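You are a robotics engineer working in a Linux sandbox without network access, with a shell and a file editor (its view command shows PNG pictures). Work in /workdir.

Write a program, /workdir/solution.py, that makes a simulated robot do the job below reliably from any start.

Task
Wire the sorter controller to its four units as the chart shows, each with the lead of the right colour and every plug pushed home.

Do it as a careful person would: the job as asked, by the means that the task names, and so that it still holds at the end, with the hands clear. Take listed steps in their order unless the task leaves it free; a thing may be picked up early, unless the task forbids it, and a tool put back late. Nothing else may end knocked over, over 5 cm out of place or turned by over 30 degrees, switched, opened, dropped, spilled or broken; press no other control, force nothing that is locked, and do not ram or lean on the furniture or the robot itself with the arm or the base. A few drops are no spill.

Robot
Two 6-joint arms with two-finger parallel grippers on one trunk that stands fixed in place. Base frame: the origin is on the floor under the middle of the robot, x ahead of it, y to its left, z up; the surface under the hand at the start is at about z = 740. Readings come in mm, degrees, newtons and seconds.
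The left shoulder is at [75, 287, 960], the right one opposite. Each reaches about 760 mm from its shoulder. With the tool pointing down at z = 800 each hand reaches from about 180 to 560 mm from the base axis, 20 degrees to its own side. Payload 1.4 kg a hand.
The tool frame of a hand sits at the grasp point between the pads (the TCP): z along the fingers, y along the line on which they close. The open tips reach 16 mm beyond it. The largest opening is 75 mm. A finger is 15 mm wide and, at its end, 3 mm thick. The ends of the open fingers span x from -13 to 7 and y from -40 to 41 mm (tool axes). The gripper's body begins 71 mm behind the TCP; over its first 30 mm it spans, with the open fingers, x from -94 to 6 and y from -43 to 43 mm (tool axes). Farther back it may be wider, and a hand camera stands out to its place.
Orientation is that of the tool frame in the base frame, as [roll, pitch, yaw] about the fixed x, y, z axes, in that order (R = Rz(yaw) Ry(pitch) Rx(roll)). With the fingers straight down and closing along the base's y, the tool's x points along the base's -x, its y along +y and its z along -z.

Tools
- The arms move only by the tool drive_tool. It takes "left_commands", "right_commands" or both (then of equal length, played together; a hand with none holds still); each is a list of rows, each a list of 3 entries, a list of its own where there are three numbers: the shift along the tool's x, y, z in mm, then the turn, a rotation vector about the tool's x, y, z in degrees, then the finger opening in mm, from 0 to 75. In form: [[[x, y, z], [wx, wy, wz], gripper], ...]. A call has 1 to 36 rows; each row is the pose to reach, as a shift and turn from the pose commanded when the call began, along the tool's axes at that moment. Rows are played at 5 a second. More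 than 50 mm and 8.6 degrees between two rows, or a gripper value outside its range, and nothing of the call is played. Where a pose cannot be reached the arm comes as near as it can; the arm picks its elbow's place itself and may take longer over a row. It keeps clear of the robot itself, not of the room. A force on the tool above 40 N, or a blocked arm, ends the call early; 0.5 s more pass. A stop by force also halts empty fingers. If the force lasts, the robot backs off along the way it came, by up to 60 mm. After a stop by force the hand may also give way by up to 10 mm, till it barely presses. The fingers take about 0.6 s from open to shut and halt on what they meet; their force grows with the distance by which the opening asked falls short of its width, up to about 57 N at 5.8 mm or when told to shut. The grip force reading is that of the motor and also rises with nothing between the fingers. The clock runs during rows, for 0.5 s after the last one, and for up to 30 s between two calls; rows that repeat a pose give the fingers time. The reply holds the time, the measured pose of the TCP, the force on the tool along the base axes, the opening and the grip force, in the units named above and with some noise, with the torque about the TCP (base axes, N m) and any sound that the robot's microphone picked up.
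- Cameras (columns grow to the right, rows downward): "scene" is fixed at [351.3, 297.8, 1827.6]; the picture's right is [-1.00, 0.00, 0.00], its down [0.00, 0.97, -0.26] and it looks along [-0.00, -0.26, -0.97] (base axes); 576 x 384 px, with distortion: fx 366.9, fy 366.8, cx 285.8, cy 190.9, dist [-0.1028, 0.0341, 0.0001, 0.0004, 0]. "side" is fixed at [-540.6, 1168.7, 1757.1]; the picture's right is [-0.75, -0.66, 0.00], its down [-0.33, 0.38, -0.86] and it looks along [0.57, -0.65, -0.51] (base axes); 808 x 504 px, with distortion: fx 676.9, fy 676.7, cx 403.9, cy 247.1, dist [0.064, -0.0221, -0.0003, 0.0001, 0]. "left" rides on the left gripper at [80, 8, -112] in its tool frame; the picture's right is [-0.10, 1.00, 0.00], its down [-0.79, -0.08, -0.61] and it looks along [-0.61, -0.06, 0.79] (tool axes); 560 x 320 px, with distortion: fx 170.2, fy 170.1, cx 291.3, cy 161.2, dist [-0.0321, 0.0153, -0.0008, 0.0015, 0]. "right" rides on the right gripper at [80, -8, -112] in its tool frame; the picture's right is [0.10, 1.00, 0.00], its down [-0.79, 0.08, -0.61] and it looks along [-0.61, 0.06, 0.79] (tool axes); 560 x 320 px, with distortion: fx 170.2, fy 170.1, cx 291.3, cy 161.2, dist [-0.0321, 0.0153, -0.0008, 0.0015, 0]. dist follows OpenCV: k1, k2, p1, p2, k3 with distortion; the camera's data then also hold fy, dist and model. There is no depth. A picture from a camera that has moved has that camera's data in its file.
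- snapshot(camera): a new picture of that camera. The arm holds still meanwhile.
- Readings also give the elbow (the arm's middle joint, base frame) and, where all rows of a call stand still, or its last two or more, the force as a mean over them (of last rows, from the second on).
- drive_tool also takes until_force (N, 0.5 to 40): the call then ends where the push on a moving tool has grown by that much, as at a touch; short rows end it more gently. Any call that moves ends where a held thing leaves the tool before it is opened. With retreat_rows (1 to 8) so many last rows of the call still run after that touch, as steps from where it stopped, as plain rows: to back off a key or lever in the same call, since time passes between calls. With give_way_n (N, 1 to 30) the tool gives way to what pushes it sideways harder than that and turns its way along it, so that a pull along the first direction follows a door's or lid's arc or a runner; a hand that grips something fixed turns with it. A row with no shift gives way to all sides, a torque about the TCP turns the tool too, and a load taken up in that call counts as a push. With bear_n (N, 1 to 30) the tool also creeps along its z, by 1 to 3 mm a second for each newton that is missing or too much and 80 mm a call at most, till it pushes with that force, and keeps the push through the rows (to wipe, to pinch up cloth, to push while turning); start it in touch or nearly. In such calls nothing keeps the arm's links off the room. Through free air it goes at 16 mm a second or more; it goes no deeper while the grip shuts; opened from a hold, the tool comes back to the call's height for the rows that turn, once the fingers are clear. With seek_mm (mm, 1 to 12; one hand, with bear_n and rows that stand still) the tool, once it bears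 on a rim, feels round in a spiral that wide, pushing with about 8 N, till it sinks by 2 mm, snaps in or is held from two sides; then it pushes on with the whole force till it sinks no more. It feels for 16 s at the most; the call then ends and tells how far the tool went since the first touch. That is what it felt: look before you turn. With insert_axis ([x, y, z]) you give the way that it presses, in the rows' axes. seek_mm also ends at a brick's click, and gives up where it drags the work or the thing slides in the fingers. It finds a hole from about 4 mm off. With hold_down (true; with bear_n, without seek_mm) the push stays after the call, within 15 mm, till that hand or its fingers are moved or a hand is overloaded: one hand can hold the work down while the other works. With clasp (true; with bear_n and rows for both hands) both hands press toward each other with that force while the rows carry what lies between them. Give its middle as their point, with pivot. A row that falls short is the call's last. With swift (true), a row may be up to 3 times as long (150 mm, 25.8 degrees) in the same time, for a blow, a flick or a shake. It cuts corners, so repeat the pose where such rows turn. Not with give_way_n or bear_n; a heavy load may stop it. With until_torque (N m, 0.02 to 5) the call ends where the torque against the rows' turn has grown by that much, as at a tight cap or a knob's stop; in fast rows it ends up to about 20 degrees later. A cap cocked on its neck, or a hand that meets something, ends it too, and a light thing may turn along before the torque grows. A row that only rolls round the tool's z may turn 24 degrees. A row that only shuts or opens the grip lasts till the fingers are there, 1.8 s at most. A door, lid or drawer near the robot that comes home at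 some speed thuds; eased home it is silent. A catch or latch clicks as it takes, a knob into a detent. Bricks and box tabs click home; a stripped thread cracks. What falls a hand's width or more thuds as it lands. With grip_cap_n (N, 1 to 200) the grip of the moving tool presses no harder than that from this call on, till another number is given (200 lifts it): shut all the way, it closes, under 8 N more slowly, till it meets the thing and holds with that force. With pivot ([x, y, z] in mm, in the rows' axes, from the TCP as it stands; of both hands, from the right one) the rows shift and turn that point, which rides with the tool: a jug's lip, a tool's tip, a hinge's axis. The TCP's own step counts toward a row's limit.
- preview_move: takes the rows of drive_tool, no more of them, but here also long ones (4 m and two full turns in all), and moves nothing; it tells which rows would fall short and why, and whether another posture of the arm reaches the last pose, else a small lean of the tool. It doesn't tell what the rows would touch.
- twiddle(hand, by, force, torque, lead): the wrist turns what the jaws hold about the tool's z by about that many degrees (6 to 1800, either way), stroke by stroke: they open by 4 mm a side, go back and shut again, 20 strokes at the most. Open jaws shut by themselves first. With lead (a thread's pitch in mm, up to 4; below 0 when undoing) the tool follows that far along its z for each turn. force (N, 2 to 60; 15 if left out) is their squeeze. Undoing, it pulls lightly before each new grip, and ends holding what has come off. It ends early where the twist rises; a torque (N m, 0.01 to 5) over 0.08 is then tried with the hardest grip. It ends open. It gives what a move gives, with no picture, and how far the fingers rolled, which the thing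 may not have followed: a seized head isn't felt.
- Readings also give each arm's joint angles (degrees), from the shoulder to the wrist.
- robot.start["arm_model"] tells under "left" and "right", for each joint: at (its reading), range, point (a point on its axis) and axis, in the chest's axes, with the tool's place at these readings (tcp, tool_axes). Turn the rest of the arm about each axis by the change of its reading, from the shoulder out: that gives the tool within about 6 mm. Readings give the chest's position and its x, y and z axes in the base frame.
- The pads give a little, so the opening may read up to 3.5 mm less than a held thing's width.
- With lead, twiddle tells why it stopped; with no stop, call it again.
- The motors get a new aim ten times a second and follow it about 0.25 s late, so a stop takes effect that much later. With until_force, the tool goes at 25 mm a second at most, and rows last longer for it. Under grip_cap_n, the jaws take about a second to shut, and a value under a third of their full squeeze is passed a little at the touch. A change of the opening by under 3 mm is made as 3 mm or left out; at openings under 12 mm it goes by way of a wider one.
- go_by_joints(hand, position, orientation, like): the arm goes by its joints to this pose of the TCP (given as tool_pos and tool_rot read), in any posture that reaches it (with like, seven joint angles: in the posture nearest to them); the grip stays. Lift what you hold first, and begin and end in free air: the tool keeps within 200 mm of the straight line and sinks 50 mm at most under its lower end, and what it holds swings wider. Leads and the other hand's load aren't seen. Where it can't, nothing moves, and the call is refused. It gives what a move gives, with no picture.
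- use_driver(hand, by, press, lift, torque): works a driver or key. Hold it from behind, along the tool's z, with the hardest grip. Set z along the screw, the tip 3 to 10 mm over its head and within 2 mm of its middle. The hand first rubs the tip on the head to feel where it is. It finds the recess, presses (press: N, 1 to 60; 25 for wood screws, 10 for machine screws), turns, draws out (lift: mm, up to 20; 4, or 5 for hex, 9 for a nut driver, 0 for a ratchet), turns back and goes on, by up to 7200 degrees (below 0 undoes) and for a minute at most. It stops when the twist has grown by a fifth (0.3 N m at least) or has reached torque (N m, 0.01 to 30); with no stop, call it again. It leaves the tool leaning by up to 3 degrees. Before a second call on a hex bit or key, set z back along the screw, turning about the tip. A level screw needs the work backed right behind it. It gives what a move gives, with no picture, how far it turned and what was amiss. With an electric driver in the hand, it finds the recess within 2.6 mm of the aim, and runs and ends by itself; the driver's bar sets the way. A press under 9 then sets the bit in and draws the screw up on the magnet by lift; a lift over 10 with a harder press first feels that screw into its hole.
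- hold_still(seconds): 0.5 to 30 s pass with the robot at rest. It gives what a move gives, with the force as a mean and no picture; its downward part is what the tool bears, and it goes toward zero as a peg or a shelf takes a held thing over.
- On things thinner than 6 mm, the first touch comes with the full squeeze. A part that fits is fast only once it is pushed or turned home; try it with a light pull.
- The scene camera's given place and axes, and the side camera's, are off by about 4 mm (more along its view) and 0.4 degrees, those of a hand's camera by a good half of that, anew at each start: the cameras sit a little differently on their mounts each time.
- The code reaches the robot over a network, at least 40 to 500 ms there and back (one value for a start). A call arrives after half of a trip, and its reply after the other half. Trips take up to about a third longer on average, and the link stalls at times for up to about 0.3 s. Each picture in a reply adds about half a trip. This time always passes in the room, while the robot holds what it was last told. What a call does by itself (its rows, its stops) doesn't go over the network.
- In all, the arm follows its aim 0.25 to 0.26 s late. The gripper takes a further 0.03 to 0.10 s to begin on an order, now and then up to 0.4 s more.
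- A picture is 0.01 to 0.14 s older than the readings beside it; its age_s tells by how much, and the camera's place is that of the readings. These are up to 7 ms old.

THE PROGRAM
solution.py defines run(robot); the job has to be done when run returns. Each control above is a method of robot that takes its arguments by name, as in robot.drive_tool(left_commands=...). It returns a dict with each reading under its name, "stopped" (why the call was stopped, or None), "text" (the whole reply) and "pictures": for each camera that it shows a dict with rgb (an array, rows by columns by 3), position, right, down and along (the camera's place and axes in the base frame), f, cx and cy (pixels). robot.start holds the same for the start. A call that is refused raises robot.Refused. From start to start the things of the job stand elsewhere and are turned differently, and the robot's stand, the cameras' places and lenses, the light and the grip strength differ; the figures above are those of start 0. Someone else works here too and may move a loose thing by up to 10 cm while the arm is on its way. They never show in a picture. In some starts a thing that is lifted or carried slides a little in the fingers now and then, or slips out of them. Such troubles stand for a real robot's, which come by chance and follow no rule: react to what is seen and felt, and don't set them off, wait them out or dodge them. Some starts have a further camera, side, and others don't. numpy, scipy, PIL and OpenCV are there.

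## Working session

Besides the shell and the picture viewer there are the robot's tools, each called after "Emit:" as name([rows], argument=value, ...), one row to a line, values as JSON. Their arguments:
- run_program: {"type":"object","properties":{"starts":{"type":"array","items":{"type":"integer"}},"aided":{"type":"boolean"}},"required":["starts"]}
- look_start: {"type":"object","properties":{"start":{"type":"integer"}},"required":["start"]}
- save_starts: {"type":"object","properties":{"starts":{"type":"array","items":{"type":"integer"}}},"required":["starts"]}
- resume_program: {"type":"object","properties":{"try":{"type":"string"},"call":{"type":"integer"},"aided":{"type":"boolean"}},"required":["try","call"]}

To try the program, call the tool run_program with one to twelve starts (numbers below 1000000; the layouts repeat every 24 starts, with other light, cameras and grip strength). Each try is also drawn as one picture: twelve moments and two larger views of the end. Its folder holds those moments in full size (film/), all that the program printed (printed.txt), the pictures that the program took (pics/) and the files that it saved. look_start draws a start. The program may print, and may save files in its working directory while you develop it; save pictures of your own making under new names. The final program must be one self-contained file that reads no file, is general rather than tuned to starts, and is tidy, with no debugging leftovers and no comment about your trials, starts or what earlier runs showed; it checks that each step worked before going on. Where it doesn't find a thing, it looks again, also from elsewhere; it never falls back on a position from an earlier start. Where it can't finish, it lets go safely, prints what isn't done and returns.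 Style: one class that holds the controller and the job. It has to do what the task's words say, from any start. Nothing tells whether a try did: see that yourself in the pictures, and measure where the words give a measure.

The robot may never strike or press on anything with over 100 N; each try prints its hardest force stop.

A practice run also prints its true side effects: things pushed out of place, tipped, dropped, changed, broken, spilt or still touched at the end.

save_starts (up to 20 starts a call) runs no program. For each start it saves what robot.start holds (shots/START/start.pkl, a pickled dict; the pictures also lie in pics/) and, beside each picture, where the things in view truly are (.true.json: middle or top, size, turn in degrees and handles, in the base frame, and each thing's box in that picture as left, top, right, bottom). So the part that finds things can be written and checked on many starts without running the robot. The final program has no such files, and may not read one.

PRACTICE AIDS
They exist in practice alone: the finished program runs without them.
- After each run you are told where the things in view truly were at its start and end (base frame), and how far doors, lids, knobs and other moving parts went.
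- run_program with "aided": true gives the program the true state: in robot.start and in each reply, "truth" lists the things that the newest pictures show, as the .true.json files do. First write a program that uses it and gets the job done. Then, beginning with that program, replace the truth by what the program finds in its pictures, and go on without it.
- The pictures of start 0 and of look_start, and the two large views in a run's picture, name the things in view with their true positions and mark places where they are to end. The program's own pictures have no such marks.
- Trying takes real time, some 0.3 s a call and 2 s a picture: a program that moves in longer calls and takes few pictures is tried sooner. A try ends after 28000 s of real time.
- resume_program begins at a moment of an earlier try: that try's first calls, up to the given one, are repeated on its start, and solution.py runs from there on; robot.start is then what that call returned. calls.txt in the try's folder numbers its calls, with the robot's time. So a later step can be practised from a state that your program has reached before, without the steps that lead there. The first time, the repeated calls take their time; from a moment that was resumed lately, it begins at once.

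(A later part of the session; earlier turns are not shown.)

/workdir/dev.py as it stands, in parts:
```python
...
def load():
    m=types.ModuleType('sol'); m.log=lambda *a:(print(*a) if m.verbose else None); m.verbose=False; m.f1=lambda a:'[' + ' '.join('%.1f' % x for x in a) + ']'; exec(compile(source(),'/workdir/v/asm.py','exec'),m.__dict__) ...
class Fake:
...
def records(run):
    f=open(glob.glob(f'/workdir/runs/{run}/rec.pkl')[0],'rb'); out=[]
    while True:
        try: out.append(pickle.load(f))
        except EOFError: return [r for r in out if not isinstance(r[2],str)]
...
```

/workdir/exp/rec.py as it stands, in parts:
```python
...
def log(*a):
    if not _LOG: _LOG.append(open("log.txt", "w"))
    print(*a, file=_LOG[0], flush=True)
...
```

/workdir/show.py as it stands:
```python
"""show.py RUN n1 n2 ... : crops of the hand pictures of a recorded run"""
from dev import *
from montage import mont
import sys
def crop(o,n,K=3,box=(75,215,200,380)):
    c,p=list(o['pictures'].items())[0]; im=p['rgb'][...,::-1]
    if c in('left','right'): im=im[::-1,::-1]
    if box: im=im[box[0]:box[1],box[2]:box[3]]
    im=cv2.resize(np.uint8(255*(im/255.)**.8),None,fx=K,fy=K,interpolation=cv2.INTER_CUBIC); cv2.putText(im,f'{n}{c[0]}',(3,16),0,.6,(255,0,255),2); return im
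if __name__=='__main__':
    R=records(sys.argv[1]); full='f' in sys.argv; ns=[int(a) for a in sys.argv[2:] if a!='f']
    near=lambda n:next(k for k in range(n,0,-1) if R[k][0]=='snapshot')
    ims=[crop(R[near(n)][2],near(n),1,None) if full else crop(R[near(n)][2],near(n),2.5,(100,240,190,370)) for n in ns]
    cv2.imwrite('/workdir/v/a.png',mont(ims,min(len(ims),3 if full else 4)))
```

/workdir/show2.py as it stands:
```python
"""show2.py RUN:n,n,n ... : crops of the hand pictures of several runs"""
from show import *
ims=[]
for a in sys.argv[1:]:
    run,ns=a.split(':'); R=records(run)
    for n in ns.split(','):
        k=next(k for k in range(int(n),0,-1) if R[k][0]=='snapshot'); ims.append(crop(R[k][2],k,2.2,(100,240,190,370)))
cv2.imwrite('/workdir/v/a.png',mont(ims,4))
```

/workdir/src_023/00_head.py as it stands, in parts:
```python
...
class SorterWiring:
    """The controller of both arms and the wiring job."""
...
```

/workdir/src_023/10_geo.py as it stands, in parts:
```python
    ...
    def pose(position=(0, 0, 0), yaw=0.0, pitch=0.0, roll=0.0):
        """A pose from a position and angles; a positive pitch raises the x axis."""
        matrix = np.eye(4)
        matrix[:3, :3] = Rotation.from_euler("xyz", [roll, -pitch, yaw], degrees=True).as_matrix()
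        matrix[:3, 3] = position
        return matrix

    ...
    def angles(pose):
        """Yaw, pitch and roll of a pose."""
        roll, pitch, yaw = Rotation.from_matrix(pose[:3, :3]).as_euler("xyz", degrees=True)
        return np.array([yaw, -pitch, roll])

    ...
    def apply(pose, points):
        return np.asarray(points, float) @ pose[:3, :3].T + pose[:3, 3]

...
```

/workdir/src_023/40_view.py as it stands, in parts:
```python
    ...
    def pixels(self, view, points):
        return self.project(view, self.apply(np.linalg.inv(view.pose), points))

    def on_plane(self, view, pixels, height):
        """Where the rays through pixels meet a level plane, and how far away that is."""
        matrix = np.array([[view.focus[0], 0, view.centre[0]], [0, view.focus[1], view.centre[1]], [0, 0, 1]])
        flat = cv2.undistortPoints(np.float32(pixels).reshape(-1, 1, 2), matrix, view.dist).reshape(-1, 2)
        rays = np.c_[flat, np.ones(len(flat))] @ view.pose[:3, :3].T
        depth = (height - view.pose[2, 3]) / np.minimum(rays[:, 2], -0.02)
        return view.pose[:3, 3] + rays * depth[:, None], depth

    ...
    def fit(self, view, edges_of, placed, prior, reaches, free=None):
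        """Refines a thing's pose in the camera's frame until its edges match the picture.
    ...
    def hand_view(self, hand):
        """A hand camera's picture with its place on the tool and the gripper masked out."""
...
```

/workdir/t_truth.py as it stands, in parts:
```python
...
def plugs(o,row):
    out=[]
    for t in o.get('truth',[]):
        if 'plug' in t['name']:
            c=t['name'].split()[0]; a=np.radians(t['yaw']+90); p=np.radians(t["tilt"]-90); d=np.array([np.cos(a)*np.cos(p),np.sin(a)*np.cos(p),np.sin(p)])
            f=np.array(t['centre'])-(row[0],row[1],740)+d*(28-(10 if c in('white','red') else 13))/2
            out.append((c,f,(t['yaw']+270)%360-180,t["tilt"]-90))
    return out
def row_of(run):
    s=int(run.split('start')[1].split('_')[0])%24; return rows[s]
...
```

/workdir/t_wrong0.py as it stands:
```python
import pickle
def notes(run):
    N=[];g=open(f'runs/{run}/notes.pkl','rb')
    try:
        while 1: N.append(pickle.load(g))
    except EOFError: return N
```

View /workdir/v/a.png

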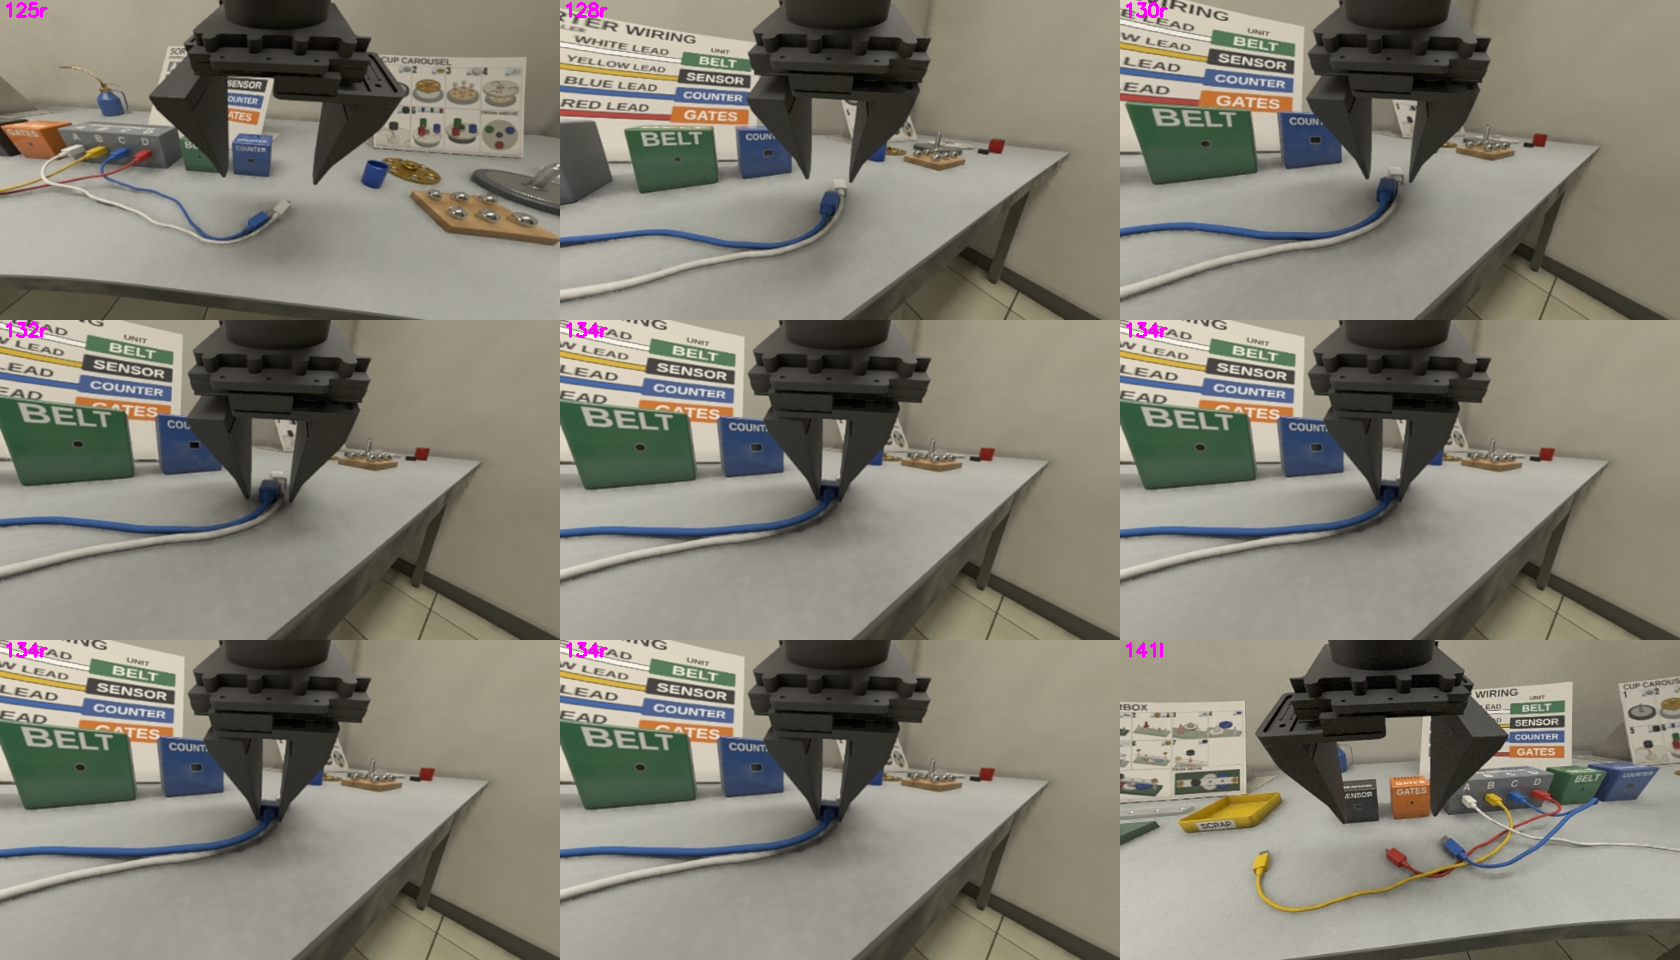

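```bash
cd /workdir && for r in runs/050_* runs/049_* runs/048_* runs/038_* runs/031_*; do echo -n "${r#runs/}: "; grep -h " shut " $r/log.txt | awk '$3>11{printf "%s/%d ", $3,$4}'; echo; done | cut -c1-220; grep -l thud runs/*/log.txt
```

```text
050_start100: 15.2/56 14.9/57 14.9/57 14.9/57 14.9/56 14.6/56 14.9/57 15.2/57 14.9/57 14.6/57 14.9/57 
050_start101: 14.8/53 14.8/54 15.2/54 14.8/53 14.8/53 14.8/54 14.8/54 15.2/54 
050_start102: 14.8/50 14.8/49 14.8/50 15.0/50 14.8/50 14.8/49 15.0/50 14.8/49 14.8/50 15.0/49 
050_start103: 15.1/57 14.8/57 14.8/57 14.8/57 14.8/56 15.1/57 15.1/57 15.1/56 
050_start106: 15.0/56 15.0/57 15.0/57 15.0/57 15.0/56 15.0/56 15.3/56 15.0/57 15.0/57 15.0/56 15.0/56 
050_start91: 14.8/54 14.8/53 14.8/54 15.2/53 14.8/53 15.2/53 14.8/53 15.2/53 14.8/54 15.2/54 
050_start92: 14.8/53 15.2/54 15.2/53 15.1/53 15.1/53 14.8/53 14.8/54 15.3/53 15.1/54 15.2/54 14.8/53 15.0/53 
050_start93: 15.2/56 15.2/56 15.2/57 14.8/56 15.2/57 15.2/56 15.2/56 14.8/56 15.2/57 15.2/56 15.2/56 15.2/57 14.8/56 
050_start96: 14.8/56 14.8/57 14.8/57 15.2/56 14.8/56 14.8/57 14.8/56 15.2/57 
050_start97: 18.5/55 18.4/56 14.9/55 14.8/55 14.8/55 14.9/56 14.6/56 15.2/55 15.1/56 14.8/56 14.6/56 14.9/55 14.6/56 
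050_start98: 15.2/51 14.7/51 15.2/51 14.7/51 14.7/51 15.6/50 15.2/50 15.2/51 19.8/50 19.8/50 19.8/51 19.1/51 18.9/51 19.4/50 15.2/50 19.8/50 19.8/51 19.8/51 19.8/50 19.8/51 19.8/50 
050_start99: 15.2/50 14.8/51 14.8/50 15.2/51 15.2/51 15.2/50 15.2/50 14.8/50 15.2/50 
049_start80: 15.0/54 15.0/54 14.7/53 14.7/54 14.7/53 15.0/54 15.0/54 15.0/53 15.0/53 15.0/54 
049_start81: 15.0/56 15.0/56 14.8/57 15.0/57 15.8/57 15.0/56 14.8/57 14.8/57 15.0/56 15.0/57 14.8/57 14.8/57 14.8/56 14.8/57 15.0/57 
049_start83: 15.1/57 14.8/57 14.8/57 15.1/57 15.0/57 14.8/57 15.3/58 14.8/58 14.8/58 14.8/57 14.8/57 14.8/57 
049_start84: 14.8/59 15.1/58 14.8/59 15.1/59 14.8/59 15.1/58 15.1/59 14.8/58 15.1/58 14.8/59 15.1/59 
049_start85: 14.9/53 15.2/53 14.9/53 15.2/53 14.9/53 14.9/52 14.9/53 14.9/52 15.2/53 14.9/53 
049_start86: 14.7/54 14.7/55 15.0/54 14.7/54 15.0/54 14.7/55 14.7/54 14.7/55 15.0/55 15.0/55 14.7/55 
049_start87: 15.0/59 14.8/59 15.0/58 15.0/59 14.6/58 14.8/58 14.6/59 14.6/58 14.8/59 15.0/58 15.0/59 
049_start88: 15.1/56 15.2/57 14.8/56 15.0/56 15.1/57 15.2/56 14.6/56 15.0/57 14.8/57 
049_start89: 15.2/58 14.7/59 14.7/58 14.7/58 15.0/59 15.0/59 15.0/58 15.2/58 15.2/59 
049_start90: 15.1/53 15.1/53 15.1/52 15.1/53 15.1/53 15.1/52 15.1/52 15.1/52 15.1/52 15.1/53 15.1/53 
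049_start94: 14.9/51 15.0/50 14.7/51 14.9/50 15.0/50 15.0/51 15.0/51 14.9/51 14.7/51 15.0/51 
049_start95: 14.8/59 15.0/59 14.8/59 15.0/59 15.0/58 15.0/59 15.2/59 15.0/58 
048_start69: 15.2/56 15.2/57 15.2/57 14.9/56 15.2/56 15.2/57 14.9/57 15.2/57 
048_start70: 14.9/51 18.5/50 19.3/50 19.3/51 19.3/51 19.4/50 14.9/51 15.1/51 14.8/51 15.1/51 15.1/50 14.8/50 15.1/50 15.1/51 15.1/51 15.1/50 
048_start71: 15.1/58 15.1/59 14.6/59 14.8/59 15.1/58 14.8/59 15.1/58 14.8/58 14.8/58 
048_start72: 14.6/56 14.6/56 14.8/57 14.6/57 15.0/56 15.1/57 15.1/56 15.1/56 15.0/57 15.1/57 14.8/57 14.8/56 14.8/57 
048_start73: 15.2/55 15.2/55 15.2/56 15.2/55 15.2/55 15.2/56 14.8/56 14.8/55 14.8/55 14.8/56 14.8/56 15.2/56 
048_start74: 15.1/51 15.1/50 14.8/50 14.8/51 15.1/51 15.1/50 15.0/51 15.1/50 15.0/51 15.1/51 
048_start75: 15.2/51 14.9/51 15.2/51 15.2/50 15.2/50 15.2/51 15.2/50 15.2/51 14.9/50 
048_start76: 15.2/57 14.8/56 15.2/56 15.2/56 14.8/57 14.8/56 14.8/56 15.2/57 15.2/56 14.8/56 14.8/56 15.2/57 
048_start77: 15.0/53 15.1/53 15.1/54 14.8/54 15.1/54 15.1/54 14.8/53 15.1/54 
048_start78: 14.8/49 14.8/49 14.8/50 15.1/50 15.1/49 15.1/50 14.8/49 14.8/50 14.8/49 15.1/50 
048_start79: 14.8/57 15.2/57 14.8/57 14.8/56 14.8/57 14.8/57 15.2/56 14.8/57 14.8/56 15.2/57 15.2/56 14.8/57 
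048_start82: 14.7/57 14.7/57 15.0/56 15.0/56 14.7/57 14.7/57 14.7/57 15.0/57 14.7/57 14.7/57 14.7/57 14.7/56 
038_start30: 15.2/49 15.2/49 14.8/50 16.8/49 14.8/50 15.2/49 15.2/49 14.8/50 15.2/49 14.8/49 14.8/49 15.2/49 15.2/49 15.2/49 
038_start32: 14.8/54 14.8/53 14.8/53 14.8/53 14.8/54 14.8/54 14.8/53 15.1/54 14.8/53 14.8/53 15.2/53 
038_start37: 14.8/53 14.8/52 14.8/53 15.2/52 15.2/52 15.2/53 15.2/53 14.8/53 15.2/53 14.8/52 14.8/53 
038_start40: 15.2/56 15.2/57 15.2/57 14.8/51 14.8/56 15.2/57 14.8/57 15.2/57 15.2/57 
038_start48: 15.0/57 14.9/57 14.7/56 14.7/56 14.7/57 15.0/57 15.0/57 15.0/56 14.7/56 
038_start49: 15.0/55 15.0/56 15.0/56 15.0/55 15.2/56 14.7/56 15.2/55 14.7/56 15.0/55 
038_start55: 14.9/56 14.9/56 14.9/51 14.9/56 14.9/57 14.6/57 14.9/56 14.9/56 14.6/56 15.1/57 14.9/57 15.1/57 14.6/57 
038_start57: 14.8/57 14.8/57 15.2/57 15.0/57 14.8/57 14.6/56 15.0/56 15.0/57 14.6/57 15.2/57 15.2/56 
038_start59: 14.7/57 15.0/58 14.8/57 15.2/58 14.8/57 14.8/58 15.1/58 15.1/58 15.0/58 15.0/57 15.1/58 15.2/57 15.1/57 
038_start60: 14.6/59 14.8/59 15.0/58 15.2/59 15.0/58 15.1/59 15.2/59 15.2/59 14.9/59 14.6/58 14.6/59 
038_start62: 15.1/55 14.9/54 15.1/54 14.9/55 15.1/55 15.1/54 14.9/55 15.1/55 
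038_start67: 15.2/54 15.2/53 14.8/53 14.8/54 15.2/54 15.2/54 14.8/53 14.8/54 15.2/54 15.2/54 14.8/53 
031_start26: 15.1/50 14.8/50 14.8/50 14.8/51 14.8/50 15.1/51 14.8/51 15.1/51 14.8/51 
031_start28: 15.0/56 14.7/57 14.8/57 14.7/57 14.7/57 14.8/56 15.0/56 14.8/56 15.0/57 14.8/57 15.0/56 
031_start34: 14.9/56 14.9/57 14.9/57 14.9/56 14.9/56 15.2/57 15.2/57 14.9/56 14.9/57 15.2/57 
031_start39: 15.0/59 14.7/58 14.7/58 14.7/58 14.7/58 15.0/59 15.0/59 15.0/59 15.0/59 15.0/58 15.0/59 
031_start42: 15.1/53 14.9/52 15.1/53 15.1/52 15.1/52 15.1/53 14.9/53 15.1/53 14.9/52 14.9/52 15.1/53 
031_start45: 14.9/57 14.7/56 14.7/56 14.9/57 14.9/56 14.9/57 14.9/57 15.1/57 
031_start46: 15.0/51 15.0/50 15.0/51 15.3/50 15.0/51 15.0/51 15.0/51 15.3/50 15.3/51 15.3/50 15.3/50 
031_start47: 14.7/59 14.8/59 15.0/59 14.7/59 15.0/59 14.8/59 15.0/57 14.7/59 14.7/58 
031_start51: 15.2/50 15.2/50 15.2/51 15.2/51 15.2/51 14.8/51 14.8/50 15.2/51 15.2/51 
031_start53: 14.8/54 14.8/54 14.8/53 15.2/54 15.2/54 14.8/54 15.2/54 14.8/53 15.2/53 
031_start65: 14.8/58 15.1/58 14.8/58 14.8/58 15.1/59 15.1/59 15.1/58 15.1/59 15.1/58 15.1/58 15.1/59 
031_start68: 14.9/54 15.1/54 15.1/54 15.1/54 15.1/53 14.9/53 14.9/54 15.1/54 14.9/53 15.1/54 
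runs/013_start12/log.txt
runs/050_start98/log.txt
```

```bash
cd /workdir && python3 show2.py 050_start98:130,132,134,220,228,232,236,240 && cat runs/050_start98/calls.txt | sed -n 130,138p | cut -c1-200; ls runs/050_start98/film | head -20
```

```text
130 224.4 s snapshot
131 226.9 s drive_tool
132 227.0 s snapshot
133 228.6 s drive_tool
134 228.7 s snapshot
135 231.2 s drive_tool
136 232.6 s drive_tool
137 234.3 s drive_tool
138 235.2 s go_by_joints
00_0s.png
01_33s.png
02_59s.png
03_97s.png
04_140s.png
05_176s.png
06_247s.png
07_311s.png
08_434s.png
09_600s.png
10_666s.png
11_775s.png
```

View /workdir/v/a.png

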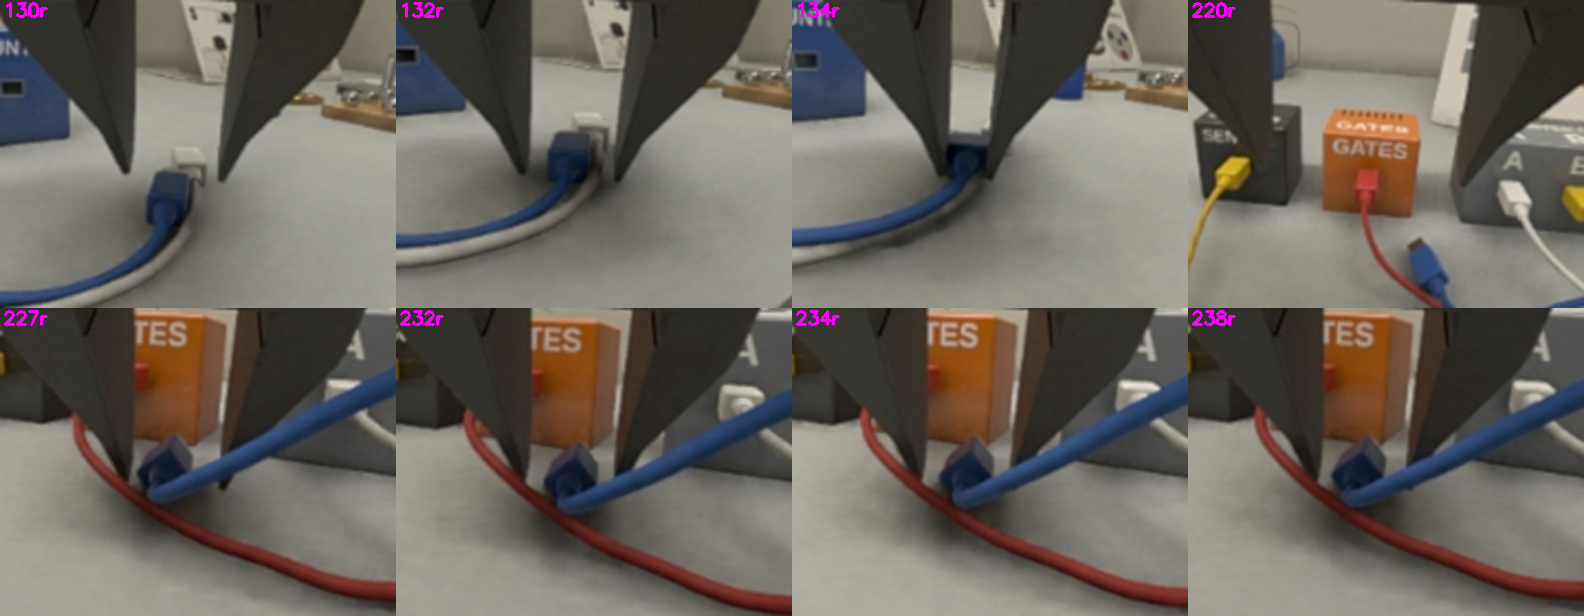

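```bash
cd /workdir && cat > t_rolled.py <<'E'
"""plugs that rest level but too high (on an edge or on a lead) when a pick begins"""
from t_truth import *
for f in sorted(sum([glob.glob(f'runs/{p}/log.txt') for p in sys.argv[1:]],[])):
    run=f.split('/')[1]; R=records(run); row=row_of(run); out=[]
    for l in open(f):
        w=l.split()
        if len(w)>2 and w[1]=='shut' and float(w[2])>15.4:
            n=int(w[0]); k=next(k for k in range(n,0,-1) if R[k][0]=='snapshot'); o=R[n][2]
            h='left' if 'left_commands' in R[n][1] else 'right'; p=np.array(o[h+'_tool_pos'])-(row[0],row[1],740)
            P=sorted(plugs(R[k][2],row),key=lambda q:np.linalg.norm(q[1][:2]-p[:2]))
            if P: c,f_,a,pt=P[0]; out.append('%d w%s %s z%.0f p%d'%(n,w[2],c[0],f_[2],pt))
    if out: print(run,' ; '.join(out))
E
python3 t_rolled.py '050*' '049*' '048*' '038*' '031*' '02*'; awk '$1>=250 && $1<=412' runs/050_start98/log.txt | grep -v " view \| follow \| miss \| feel " | cut -c1-150 | head -70;  python3 t_truth.py 050_start98 b 395 412 | tr ';' '\n' | awk '{print $1,$NF}' | uniq -f1 | tr '\n' ' '
```

```text
025_start25 35 w18.5 y z10 p1
025_start27 369 w19.8 w z17 p15
025_start31 203 w16.0 r z7 p0
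028_start23 21 w16.9 w z7 p0
038_start30 103 w16.8 w z8 p-1
048_start70 64 w18.5 y z10 p0 ; 73 w19.3 y z10 p0 ; 77 w19.3 y z10 p0 ; 90 w19.3 y z10 p0 ; 100 w19.4 y z10 p0
049_start81 105 w15.8 w z7 p0
050_start97 41 w18.5 y z10 p1 ; 46 w18.4 y z10 p1
050_start98 133 w15.6 b z7 p0 ; 228 w19.8 b z11 p0 ; 235 w19.8 b z11 p0 ; 239 w19.8 b z11 p0 ; 294 w19.1 w z10 p-1 ; 299 w18.9 w z11 p-2 ; 303 w19.4 w z10 p-2 ; 355 w19.8 b z11 p0 ; 362 w19.8 b z11 p0 ; 366 w19.8 b z11 p0 ; 380 w19.8 b z11 p0 ; 387 w19.8 b z11 p0 ; 391 w19.8 b z11 p0
251 == connect COUNTER 426.6
251 haul right 10 [-80.2 74.3 121.0 1.0] 0 5 0 28
254    aim [-0.0 0.0 0.0] 0.00 3.9
260    pinch 0.0 [-81.6 73.5 -0.8] [0.4, 1.5, 3.7]
262    pinch 0.0 [-78.9 75.5 -0.8] [-0.4, 1.4, 4.4]
264    pinch 0.0 [-77.8 76.1 -1.3] [-0.5, 0.6, 4.4]
265    pinched {'white': 0.0, 'yellow': 0.0, 'blue': 0.0, 'red': 0.0}
271 == connect BELT 459.9
271 haul right 3 [-126.7 -309.8 -45.0 1.0] 0 25 0 28
274    aim [-2.8 -2.0 6.5] 0.97 60.4
280    pinch 3.5 [-129.0 -312.5 -0.4] [-4.0, 1.9, 5.3]
281    pinched {'white': 0.0, 'yellow': 0.0, 'blue': 0.0, 'red': 0.0}
286 == connect BELT 481.9
286 pick {'hand': 'right', 'tilt': 38, 'slant': 1, 'opening': 34, 'aside': 0, 'lift': 0, 'roll': 0, 'crossed': np.False_} 0.00
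294    shut 19.1 51.3
295    sweep 22.7
299    shut 18.9 51.2
303    shut 19.4 50.8
307 == connect BELT 512.8
307 pick {'hand': 'right', 'tilt': 38, 'slant': 1, 'opening': 34, 'aside': 0, 'lift': 0, 'roll': 0, 'crossed': np.False_} 0.00
316    shut 15.2 50.6
317    grip [0.1 -0.0 0.2] [0.1 0.5 0.0] 0.48 tip [-24.2 3.0 2.3] row 0.67
317    suits [9.5 40.1 91.7]
319    grip [0.1 -0.2 -0.7] [0.1 10.7 -0.0] 0.45 tip [-23.3 2.8 7.4] row 0.72
319    suits [9.5 40.1 88.4]
320    trim [0.9 -0.2 0.4]
325    push 22 0 [8.3 -2.1 5.1] set()
329    push 22 0 [11.5 1.1 -3.4] set()
331    grip [-0.2 0.3 -0.5] [0.1 -10.7 0.0] 0.63 tip [-24.0 1.9 -1.7] row 0.78
331    suits [15.6 36.1 98.8]
332    trim [-0.8 -0.7 -1.3]
337    push 22 0 [9.0 -1.9 3.0] set()
339    push 22 0 [14.8 -1.7 -3.8] set()
340    heard snap
340    push 27 0 [18.8 -1.8 -4.3] {'snap'}
345    seat BELT -0.2 0.83 1.00 row 0.76
347 == connect COUNTER 605.7
347 pick {'hand': 'right', 'tilt': 38, 'slant': 1, 'opening': 34, 'aside': 0, 'lift': 0, 'roll': 0, 'crossed': np.True_} 0.15
355    shut 19.8 50.9
356    sweep 10.8
362    shut 19.8 51.2
366    shut 19.8 51.1
370 == connect COUNTER 639.4
370 no haul [0.5 0.7 0.8 0.8 0.9 0.9 0.9 1.0 1.0 1.0 1.0 1.0 1.0 1.0 1.0 1.0 1.0 1.0 1.0 1.0 1.0 1.0 1.0 1.0 0.8 0.6]
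372 == connect COUNTER 642.2
372 pick {'hand': 'right', 'tilt': 38, 'slant': 1, 'opening': 34, 'aside': 0, 'lift': 0, 'roll': 0, 'crossed': np.True_} 0.48
380    shut 19.8 50.5
381    sweep 10.4
387    shut 19.8 51.0
391    shut 19.8 50.9
395 == connect COUNTER 676.0
395 haul right 3 [-99.1 106.4 74.0 0.9] 0 40 0 28
398    aim [-18.7 2.1 22.5] 1.00 38.5
404    pinch 3.3 [-114.6 110.3 12.7] [-1.1, -0.5, 1.3]
405    pinched {'white': 0.0, 'yellow': 0.0, 'blue': 0.0, 'red': 0.0}
395 b(-64,125,11|-174,0) 403 b(-64,125,11|-175,0) 404 b(-74,149,10|-148,0) 406 b(-93,-29,21|115,8) 407 b(-98,-25,23|115,10) 408 b(-248,-9,-1|175,-7) 409 b(-247,-8,-12|175,-22)    
```

```bash
cd /workdir && python3 sm.py 048_start70 025_start25 | cut -c1-200 | head -30; cat > t_roll.py <<'E'
"""fits of a rolled plug in the pictures before a pick"""
from t_truth import *
from t_wrong0 import notes
import re
m=load()
def rolled(J,v,pose,r):
    a=np.radians(r); h=7*np.cos(a)+8*abs(np.sin(a))-.4*abs(np.sin(2*a)); mid=J.apply(pose,(-14,0,0))
    c=J.on_plane(v,J.pixels(v,mid[None]),h)[0][0]
    return J.pose(c,J.angles(pose)[0],0,r)@J.pose((14,0,0))
def fitr(J,v,P):
    f=J.fit(v,J.plug_edges,np.linalg.inv(v.pose)@P,np.diag([0.12,0.03,0.07,2,2,.7])**2,(3,2,1.5)); return v.pose@f.pose,f.agree
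for f in sorted(sum([glob.glob(f'runs/{p}/log.txt') for p in sys.argv[1:]],[])):
    run=f.split('/')[1]; R=records(run); row=row_of(run); L={n:v for n,t,v in notes(run) if t=='look'}; fk=Fake(R[0][2]); J=m.SorterWiring(fk)
    for l in open(f):
        w=l.split()
        if len(w)>2 and w[1]=='follow':
            n=int(w[0]); g=re.findall(r'\[([^\]]*)\]\[([^\]]*)\]([\d.]+)',l); g=max(g,key=lambda x:float(x[2]))
            p=np.float64(g[0].split()); a=np.float64(g[1].split()); P=J.pose(p,*a)
            fk.next=R[n][2]; J.reading=next(R[k][2] for k in range(n,-1,-1) if R[k][0]!='snapshot'); v=J.hand_view(R[n][1]['camera']); v.pose=L[n][0]
            T=sorted(plugs(R[n][2],row),key=lambda q:np.linalg.norm(q[1][:2]-p[:2]))[0]
            F=[fitr(J,v,rolled(J,v,P,r)) for r in(-55,-40,-25,25,40,55)]; B,b=max(F,key=lambda x:x[1]); a0=float(g[2])
            isr=T[1][2]>9.3 and abs(T[3])<4
            if isr or b>a0+.05: print(run,n,T[0],'z%.0f p%d'%(T[1][2],T[3]),'ROLLED' if isr else '','level %.2f best %.2f roll %d'%(a0,b,J.angles(B)[2]),' '.join('%d:%.2f'%(J.angles(x)[2],y) for x,y in F))
E
time python3 t_roll.py '050*' 048_start70 025_start25 '049*'
```

```text
048_start70 
 14 shift GATES: l[38,1,34,0,-12] SWEEP- 
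 39 shift GATES: l[38,1,30,-2,-12] w14.9 put[-28,350 
 55 B: l w18.5 SWEEP w19.3 w19.3 
 81 B: l w19.3 SWEEP w19.4 w14.9 put[-28,20 113C ok, 136DX ok, 160A ok, 
 184 COUNTER: r w15.1 pitch16 put[-28,-290 204BELT ok, 228B ok, 251SENSOR ok, 275GATES ok, 
 303 COUNTER: r w15.1 f p22 f f p22 p27! 
END 542.8 [] Counter({'B': 2, 'GATES': 1, 'COUNTER': 1}) Counter({'GATES': 2, 'B': 0, 'C': 0, 'D': 0, 'A': 0, 'COUNTER': 0, 'BELT': 0, 'SENSOR': 0})
025_start25 
 13 shift COUNTER: haul right 4 pinch3.2 
 27 B: l w18.5 41A ok, 
 64 C: l[38,1,26,-2,0] w14.9 f f p22 f p22 p27! 93D ok, 
 116 B: l w14.8 f p22 p27 seatB,2.4,0.76,1.00 
 138 push again B: w14.8 p22! 152GATES ok, 175SENSOR ok, 208COUNTER ok, 235BELT[38,1,30,0,12] ok, 
END 474.2 [] Counter({'B': 1}) Counter({'COUNTER': 1, 'B': 0, 'A': 0, 'C': 0, 'D': 0, 'GATES': 0, 'SENSOR': 0, 'BELT': 0})
025_start25 30 yellow z10 p1 ROLLED level 0.62 best 0.82 roll -22 -60:0.36 -32:0.74 -22:0.82 10:0.40 44:0.35 62:0.45
025_start25 32 yellow z10 p1 ROLLED level 0.62 best 0.75 roll 65 -59:0.40 -32:0.51 -21:0.73 24:0.50 45:0.39 65:0.75
025_start25 44 white z7 p0  level 0.57 best 0.68 roll 20 -63:0.45 -33:0.41 -20:0.49 20:0.68 40:0.27 68:0.55
025_start25 46 white z7 p0  level 0.49 best 0.66 roll -16 -55:0.35 -34:0.29 -16:0.66 18:0.44 37:0.31 67:0.59
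025_start25 96 red z7 p0  level 0.60 best 0.72 roll -16 -61:0.44 -38:0.49 -16:0.72 20:0.45 41:0.35 59:0.36
025_start25 119 yellow z10 p1 ROLLED level 0.69 best 0.84 roll -21 -59:0.33 -30:0.45 -21:0.84 16:0.42 41:0.32 67:0.59
025_start25 121 yellow z10 p1 ROLLED level 0.71 best 0.78 roll 64 -57:0.25 -32:0.53 -24:0.76 18:0.36 43:0.30 64:0.78
025_start25 157 red z7 p0  level 0.46 best 0.57 roll -20 -59:0.40 -33:0.44 -20:0.57 20:0.45 39:0.28 66:0.51
048_start70 58 yellow z10 p0 ROLLED level 0.68 best 0.89 roll -27 -59:0.34 -32:0.37 -27:0.89 16:0.45 39:0.42 65:0.74
048_start70 60 yellow z10 p0 ROLLED level 0.49 best 0.84 roll -33 -55:0.34 -33:0.84 -27:0.83 27:0.45 43:0.50 61:0.75
048_start70 84 yellow z10 p0 ROLLED level 0.66 best 0.82 roll -23 -55:0.58 -29:0.76 -23:0.82 18:0.62 41:0.60 51:0.52
048_start70 86 yellow z10 p0 ROLLED level 0.46 best 0.72 roll -37 -50:0.63 -37:0.72 -21:0.60 26:0.49 38:0.53 58:0.68
048_start70 207 white z7 p0  level 0.57 best 0.69 roll 20 -61:0.67 -46:0.42 -12:0.58 20:0.69 35:0.31 59:0.37
049_start80 165 yellow z7 p0  level 0.75 best 0.89 roll 9 -62:0.42 -33:0.68 -22:0.61 9:0.89 41:0.48 65:0.51
049_start80 219 white z7 p0  level 0.64 best 0.75 roll -67 -67:0.75 -40:0.32 -26:0.38 22:0.62 39:0.16 60:0.34
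049_start81 312 white z7 p-1  level 0.69 best 0.78 roll 65 -55:0.34 -35:0.50 -13:0.40 21:0.56 38:0.24 65:0.78
049_start83 40 yellow z7 p0  level 0.67 best 0.73 roll 22 -67:0.47 -37:0.35 -17:0.57 22:0.73 38:0.37 61:0.51
049_start83 42 yellow z7 p0  level 0.55 best 0.73 roll 64 -58:0.26 -37:0.48 -23:0.52 16:0.71 43:0.47 64:0.73
049_start83 92 white z7 p-15  level 0.64 best 0.79 roll -8 -65:0.58 -45:0.49 -8:0.79 17:0.67 36:0.47 68:0.55
049_start83 94 white z7 p-15  level 0.54 best 0.69 roll 17 -61:0.51 -38:0.47 -10:0.66 17:0.69 34:0.32 58:0.37
049_start83 255 white z7 p0  level 0.61 best 0.68 roll 17 -57:0.52 -38:0.35 -24:0.50 17:0.68 37:0.31 57:0.47
049_start84 89 yellow z9 p0  level 0.72 best 0.86 roll -20 -57:0.54 -26:0.67 -20:0.86 16:0.64 43:0.49 65:0.66
049_start84 91 yellow z9 p0  level 0.72 best 0.92 roll 66 -60:0.49 -31:0.76 -20:0.86 24:0.63 46:0.57 66:0.92
049_start85 176 yellow z7 p0  level 0.79 best 0.86 roll 12 -66:0.49 -26:0.46 -18:0.74 12:0.86 48:0.42 61:0.55
049_start86 39 yellow z7 p0  level 0.66 best 0.82 roll -23 -60:0.29 -36:0.61 -23:0.82 20:0.65 43:0.34 69:0.74
049_start87 17 yellow z12 p8  level 0.74 best 0.87 roll -7 -72:0.70 -39:0.38 -7:0.87 9:0.66 43:0.50 71:0.72
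049_start87 19 yellow z12 p8  level 0.65 best 0.80 roll -12 -57:0.46 -28:0.38 -12:0.80 6:0.59 43:0.50 66:0.65
049_start87 173 yellow z7 p0  level 0.64 best 0.76 roll -22 -62:0.38 -31:0.53 -22:0.76 16:0.56 42:0.40 60:0.65
049_start88 69 white z7 p0  level 0.45 best 0.65 roll -22 -53:0.44 -40:0.33 -22:0.65 12:0.46 51:0.43 60:0.55
049_start88 116 yellow z7 p0  level 0.66 best 0.74 roll 68 -63:0.28 -38:0.53 -16:0.62 18:0.36 43:0.31 68:0.74
049_start90 183 yellow z7 p0  level 0.56 best 0.70 roll -18 -69:0.44 -35:0.41 -18:0.70 22:0.47 45:0.35 61:0.41
049_start94 40 yellow z10 p0 ROLLED level 0.66 best 0.65 roll -23 -51:0.51 -32:0.59 -23:0.65 11:0.48 42:0.48 59:0.57
049_start94 42 yellow z10 p0 ROLLED level 0.66 best 0.79 roll -25 -58:0.49 -38:0.46 -25:0.79 20:0.36 45:0.45 55:0.61
050_start100 16 white z9 p3 ROLLED level 0.58 best 0.83 roll -10 -67:0.60 -37:0.47 -10:0.83 11:0.81 41:0.59 69:0.68
050_start100 18 white z9 p3 ROLLED level 0.47 best 0.67 roll 12 -66:0.49 -40:0.38 -9:0.65 12:0.67 40:0.45 69:0.56
050_start100 248 white z7 p0  level 0.55 best 0.67 roll 20 -58:0.31 -42:0.24 -19:0.36 20:0.67 36:0.26 57:0.37
050_start101 156 yellow z7 p0  level 0.68 best 0.76 roll -17 -59:0.42 -36:0.42 -17:0.76 18:0.51 45:0.34 63:0.47
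050_start101 158 yellow z7 p0  level 0.62 best 0.68 roll 21 -60:0.38 -33:0.41 -19:0.43 21:0.68 41:0.21 68:0.39
050_start102 43 yellow z7 p0  level 0.62 best 0.70 roll 18 -72:0.61 -44:0.47 -18:0.60 18:0.70 34:0.44 64:0.56
050_start102 136 yellow z7 p0  level 0.62 best 0.68 roll -22 -63:0.51 -33:0.42 -22:0.68 17:0.54 44:0.42 56:0.39
050_start103 19 yellow z7 p0  level 0.82 best 0.88 roll -23 -65:0.50 -40:0.69 -23:0.88 19:0.54 45:0.38 59:0.73
050_start103 170 yellow z7 p0  level 0.74 best 0.82 roll -17 -69:0.48 -37:0.51 -17:0.82 20:0.49 38:0.25 60:0.71
050_start106 240 yellow z7 p-15  level 0.63 best 0.73 roll -20 -58:0.43 -40:0.47 -20:0.73 19:0.49 36:0.41 57:0.50
050_start106 314 white z7 p0  level 0.58 best 0.73 roll 20 -70:0.55 -41:0.41 -21:0.68 20:0.73 41:0.38 65:0.64
050_start93 59 yellow z7 p0  level 0.53 best 0.64 roll 23 -66:0.59 -40:0.26 -20:0.47 23:0.64 34:0.30 57:0.42
050_start97 36 yellow z10 p1 ROLLED level 0.69 best 0.83 roll -16 -59:0.56 -30:0.65 -16:0.83 13:0.50 44:0.62 64:0.82
050_start97 38 yellow z10 p1 ROLLED level 0.71 best 0.83 roll 60 -58:0.46 -32:0.78 -24:0.76 21:0.50 49:0.50 60:0.83
050_start97 131 yellow z7 p0  level 0.82 best 0.91 roll 7 -59:0.49 -36:0.47 -15:0.81 7:0.91 47:0.44 66:0.59
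050_start97 177 yellow z7 p0  level 0.73 best 0.78 roll -17 -61:0.48 -37:0.52 -17:0.78 22:0.51 39:0.53 68:0.58
050_start97 227 white z7 p0  level 0.84 best 0.91 roll -7 -62:0.58 -49:0.41 -7:0.91 17:0.67 28:0.50 69:0.61
050_start98 16 white z14 p12  level 0.39 best 0.51 roll -22 -54:0.34 -44:0.47 -22:0.51 27:0.40 37:0.46 56:0.47
050_start98 18 white z14 p12  level 0.58 best 0.64 roll 21 -64:0.56 -40:0.38 -19:0.49 21:0.64 42:0.43 55:0.49
050_start98 161 white z10 p-1 ROLLED level 0.23 best 0.62 roll -30 -56:0.59 -37:0.31 -30:0.62 24:0.29 37:0.25 54:0.23
050_start98 217 white z11 p-1 ROLLED level 0.25 best 0.67 roll -52 -52:0.67 -40:0.67 -32:0.64 24:0.43 46:0.60 51:0.59
050_start98 223 blue z11 p-2 ROLLED level 0.56 best 0.92 roll -41 -45:0.91 -41:0.92 -30:0.83 33:0.65 40:0.66 53:0.82
050_start98 225 blue z11 p-2 ROLLED level 0.42 best 0.80 roll -33 -48:0.59 -33:0.80 -27:0.73 26:0.59 46:0.65 63:0.70
050_start98 248 white z11 p-1 ROLLED level 0.26 best 0.67 roll -40 -56:0.63 -40:0.67 -31:0.53 26:0.44 47:0.59 53:0.58
050_start98 289 white z10 p-1 ROLLED level 0.35 best 0.78 roll -31 -55:0.41 -36:0.51 -31:0.78 26:0.32 39:0.54 60:0.58
050_start98 291 white z10 p-1 ROLLED level 0.31 best 0.41 roll 54 -49:0.26 -36:0.38 -28:0.35 28:0.22 42:0.32 54:0.41
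050_start98 310 white z10 p-2 ROLLED level 0.34 best 0.79 roll -30 -47:0.44 -33:0.76 -30:0.79 26:0.37 41:0.49 61:0.55
050_start98 312 white z10 p-2 ROLLED level 0.31 best 0.41 roll 21 -54:0.32 -36:0.31 -25:0.33 21:0.41 42:0.26 56:0.33
050_start98 350 blue z10 p0 ROLLED level 0.55 best 0.95 roll -41 -41:0.95 -40:0.92 -36:0.80 25:0.48 39:0.70 55:0.74
050_start98 352 blue z10 p0 ROLLED level 0.56 best 0.78 roll -29 -48:0.59 -42:0.65 -29:0.78 25:0.63 37:0.65 53:0.68
050_start98 375 blue z11 p0 ROLLED level 0.62 best 0.75 roll -47 -47:0.75 -41:0.71 -28:0.71 32:0.70 39:0.66 52:0.72
050_start98 377 blue z11 p0 ROLLED level 0.49 best 0.83 roll -35 -47:0.80 -40:0.82 -35:0.83 27:0.38 47:0.80 49:0.81
050_start99 18 white z19 p24  level 0.40 best 0.47 roll -64 -64:0.47 -40:0.33 -20:0.34 21:0.44 39:0.34 55:0.33
050_start99 80 yellow z7 p0  level 0.79 best 0.84 roll 3 -70:0.51 -36:0.61 -18:0.75 3:0.84 45:0.51 62:0.72
real	0m36.951s
user	0m58.116s
sys	0m1.004s
```

```bash
cd /workdir && cat > t_taut.py <<'E'
"""largest distances between the tails of a lead's two plugs"""
from t_truth import *
from collections import defaultdict
D=defaultdict(list)
def tail(f,a,p):
    a,p=np.radians([a,p]); return f-42*np.array([np.cos(a)*np.cos(p),np.sin(a)*np.cos(p),np.sin(p)])
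for f in sorted(sum([glob.glob(f'runs/{p}/rec.pkl') for p in sys.argv[1:]],[])):
    run=f.split('/')[1]; R=records(run); row=row_of(run); best={}
    for n,(name,kw,o) in enumerate(R):
        P=plugs(o,row)
        for c in('white','red','yellow','blue'):
            Q=[q for q in P if q[0]==c]
            if len(Q)==2:
                d=np.linalg.norm(tail(*Q[0][1:])-tail(*Q[1][1:]))
                if run=='050_start98' and n in(132,133,134) and c in('blue','white'): print(n,c,round(d),Q)
                if d>best.get(c,(0,))[0]: best[c]=(round(d),run[4:],n,int(max(Q[0][1][2],Q[1][1][2])),int(min(Q[0][1][2],Q[1][1][2])))
    for c in best: D[c].append(best[c])
for c in D: print(c,sorted(D[c])[::-1][:9])
E
python3 t_taut.py '050*' '049*' '048*' '038*' '031*'; grep -B6 -A3 thud runs/013_start12/log.txt | cut -c1-200
```

```text
132 white 424 [('white', array([-0.  , 75.4 , 38.16]), 0.0, 1), ('white', array([ -84.29, -362.24,    7.  ]), -31.0, 0)]
132 blue 299 [('blue', array([ -0.5, -24.6,  38. ]), 0.0, 0), ('blue', array([-113.34, -331.52,    7.  ]), -41.0, 0)]
133 white 423 [('white', array([-0.  , 75.4 , 38.16]), 0.0, 1), ('white', array([ -87.64, -368.96,    6.84]), -45.0, -1)]
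133 blue 299 [('blue', array([ -0.5, -24.6,  38. ]), 0.0, 0), ('blue', array([-107.11, -331.2 ,    7.35]), -38.0, -5)]
134 white 423 [('white', array([-0.  , 75.4 , 38.16]), 0.0, 1), ('white', array([ -87.53, -368.85,    6.84]), -44.0, -1)]
134 blue 299 [('blue', array([ -0.5, -24.6,  38. ]), 0.0, 0), ('blue', array([-107.11, -332.2 ,    7.35]), -38.0, -5)]
white [(449, 'start81', 186, 7, 7), (444, 'start90', 112, 6, 6), (443, 'start92', 66, 37, 7), (442, 'start68', 95, 38, 7), (441, 'start77', 110, 40, 7), (441, 'start42', 112, 6, 6), (435, 'start53', 168, 38, 7), (434, 'start86', 73, 38, 7), (434, 'start62', 54, 38, 7)]
red [(311, 'start34', 132, 13, 7), (310, 'start28', 260, 38, 7), (310, 'start100', 117, 37, 7), (309, 'start79', 54, 37, 7), (309, 'start59', 142, 39, 7), (309, 'start55', 51, 39, 7), (309, 'start53', 110, 38, 7), (309, 'start103', 49, 35, 7), (308, 'start91', 141, 38, 7)]
yellow [(410, 'start98', 87, 38, 7), (409, 'start26', 72, 38, 7), (408, 'start74', 87, 38, 7), (404, 'start91', 85, 37, 7), (404, 'start67', 204, 38, 7), (403, 'start70', 260, 38, 7), (402, 'start48', 39, 32, 7), (402, 'start39', 207, 38, 7), (401, 'start96', 41, 36, 7)]
blue [(310, 'start87', 219, 38, 7), (309, 'start39', 158, 38, 7), (307, 'start74', 71, 37, 7), (307, 'start26', 47, 38, 7), (306, 'start98', 46, 38, 7), (304, 'start94', 84, 38, 7), (303, 'start89', 119, 37, 7), (303, 'start70', 193, 38, 10), (303, 'start46', 165, 38, 7)]
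86 view left [-103.2 40.9 112.2] 0.90 w1.7(-123,-386,-4,0) y1.3(-123,411,17,0) b*1.7(-49,-332,-26,0) r2.0(-83,325,19,0) r*1.4(-21,38,10,0)
93    pinch 3.6 [-83.1 40.4 6.6]
96 == connect D 165.7
98 view left [-105.2 38.5 112.3] 0.89 w1.7(-123,-386,-4,0) y1.3(-123,411,17,0) b*1.7(-48,-335,-29,0) r*2.1(-17,57,26,0) r2.0(-83,325,19,0)
98 haul left 13 [-109.9 84.5 -69.0 1.0] [111.0 -25.0 180.0]
104    pinch 6.2 [-112.3 84.6 0.0]
106    heard thud
107 == connect BELT 190.3
110 view right [-172.4 -385.3 118.5] 0.89 w*1.8(-125,-344,-53,0) y1.3(-123,411,17,0) b*1.8(-48,-326,-10,0) r2.0(-83,325,19,0) r*1.3(-82,11,75,0)
110 pick right (34, 0) 72
```

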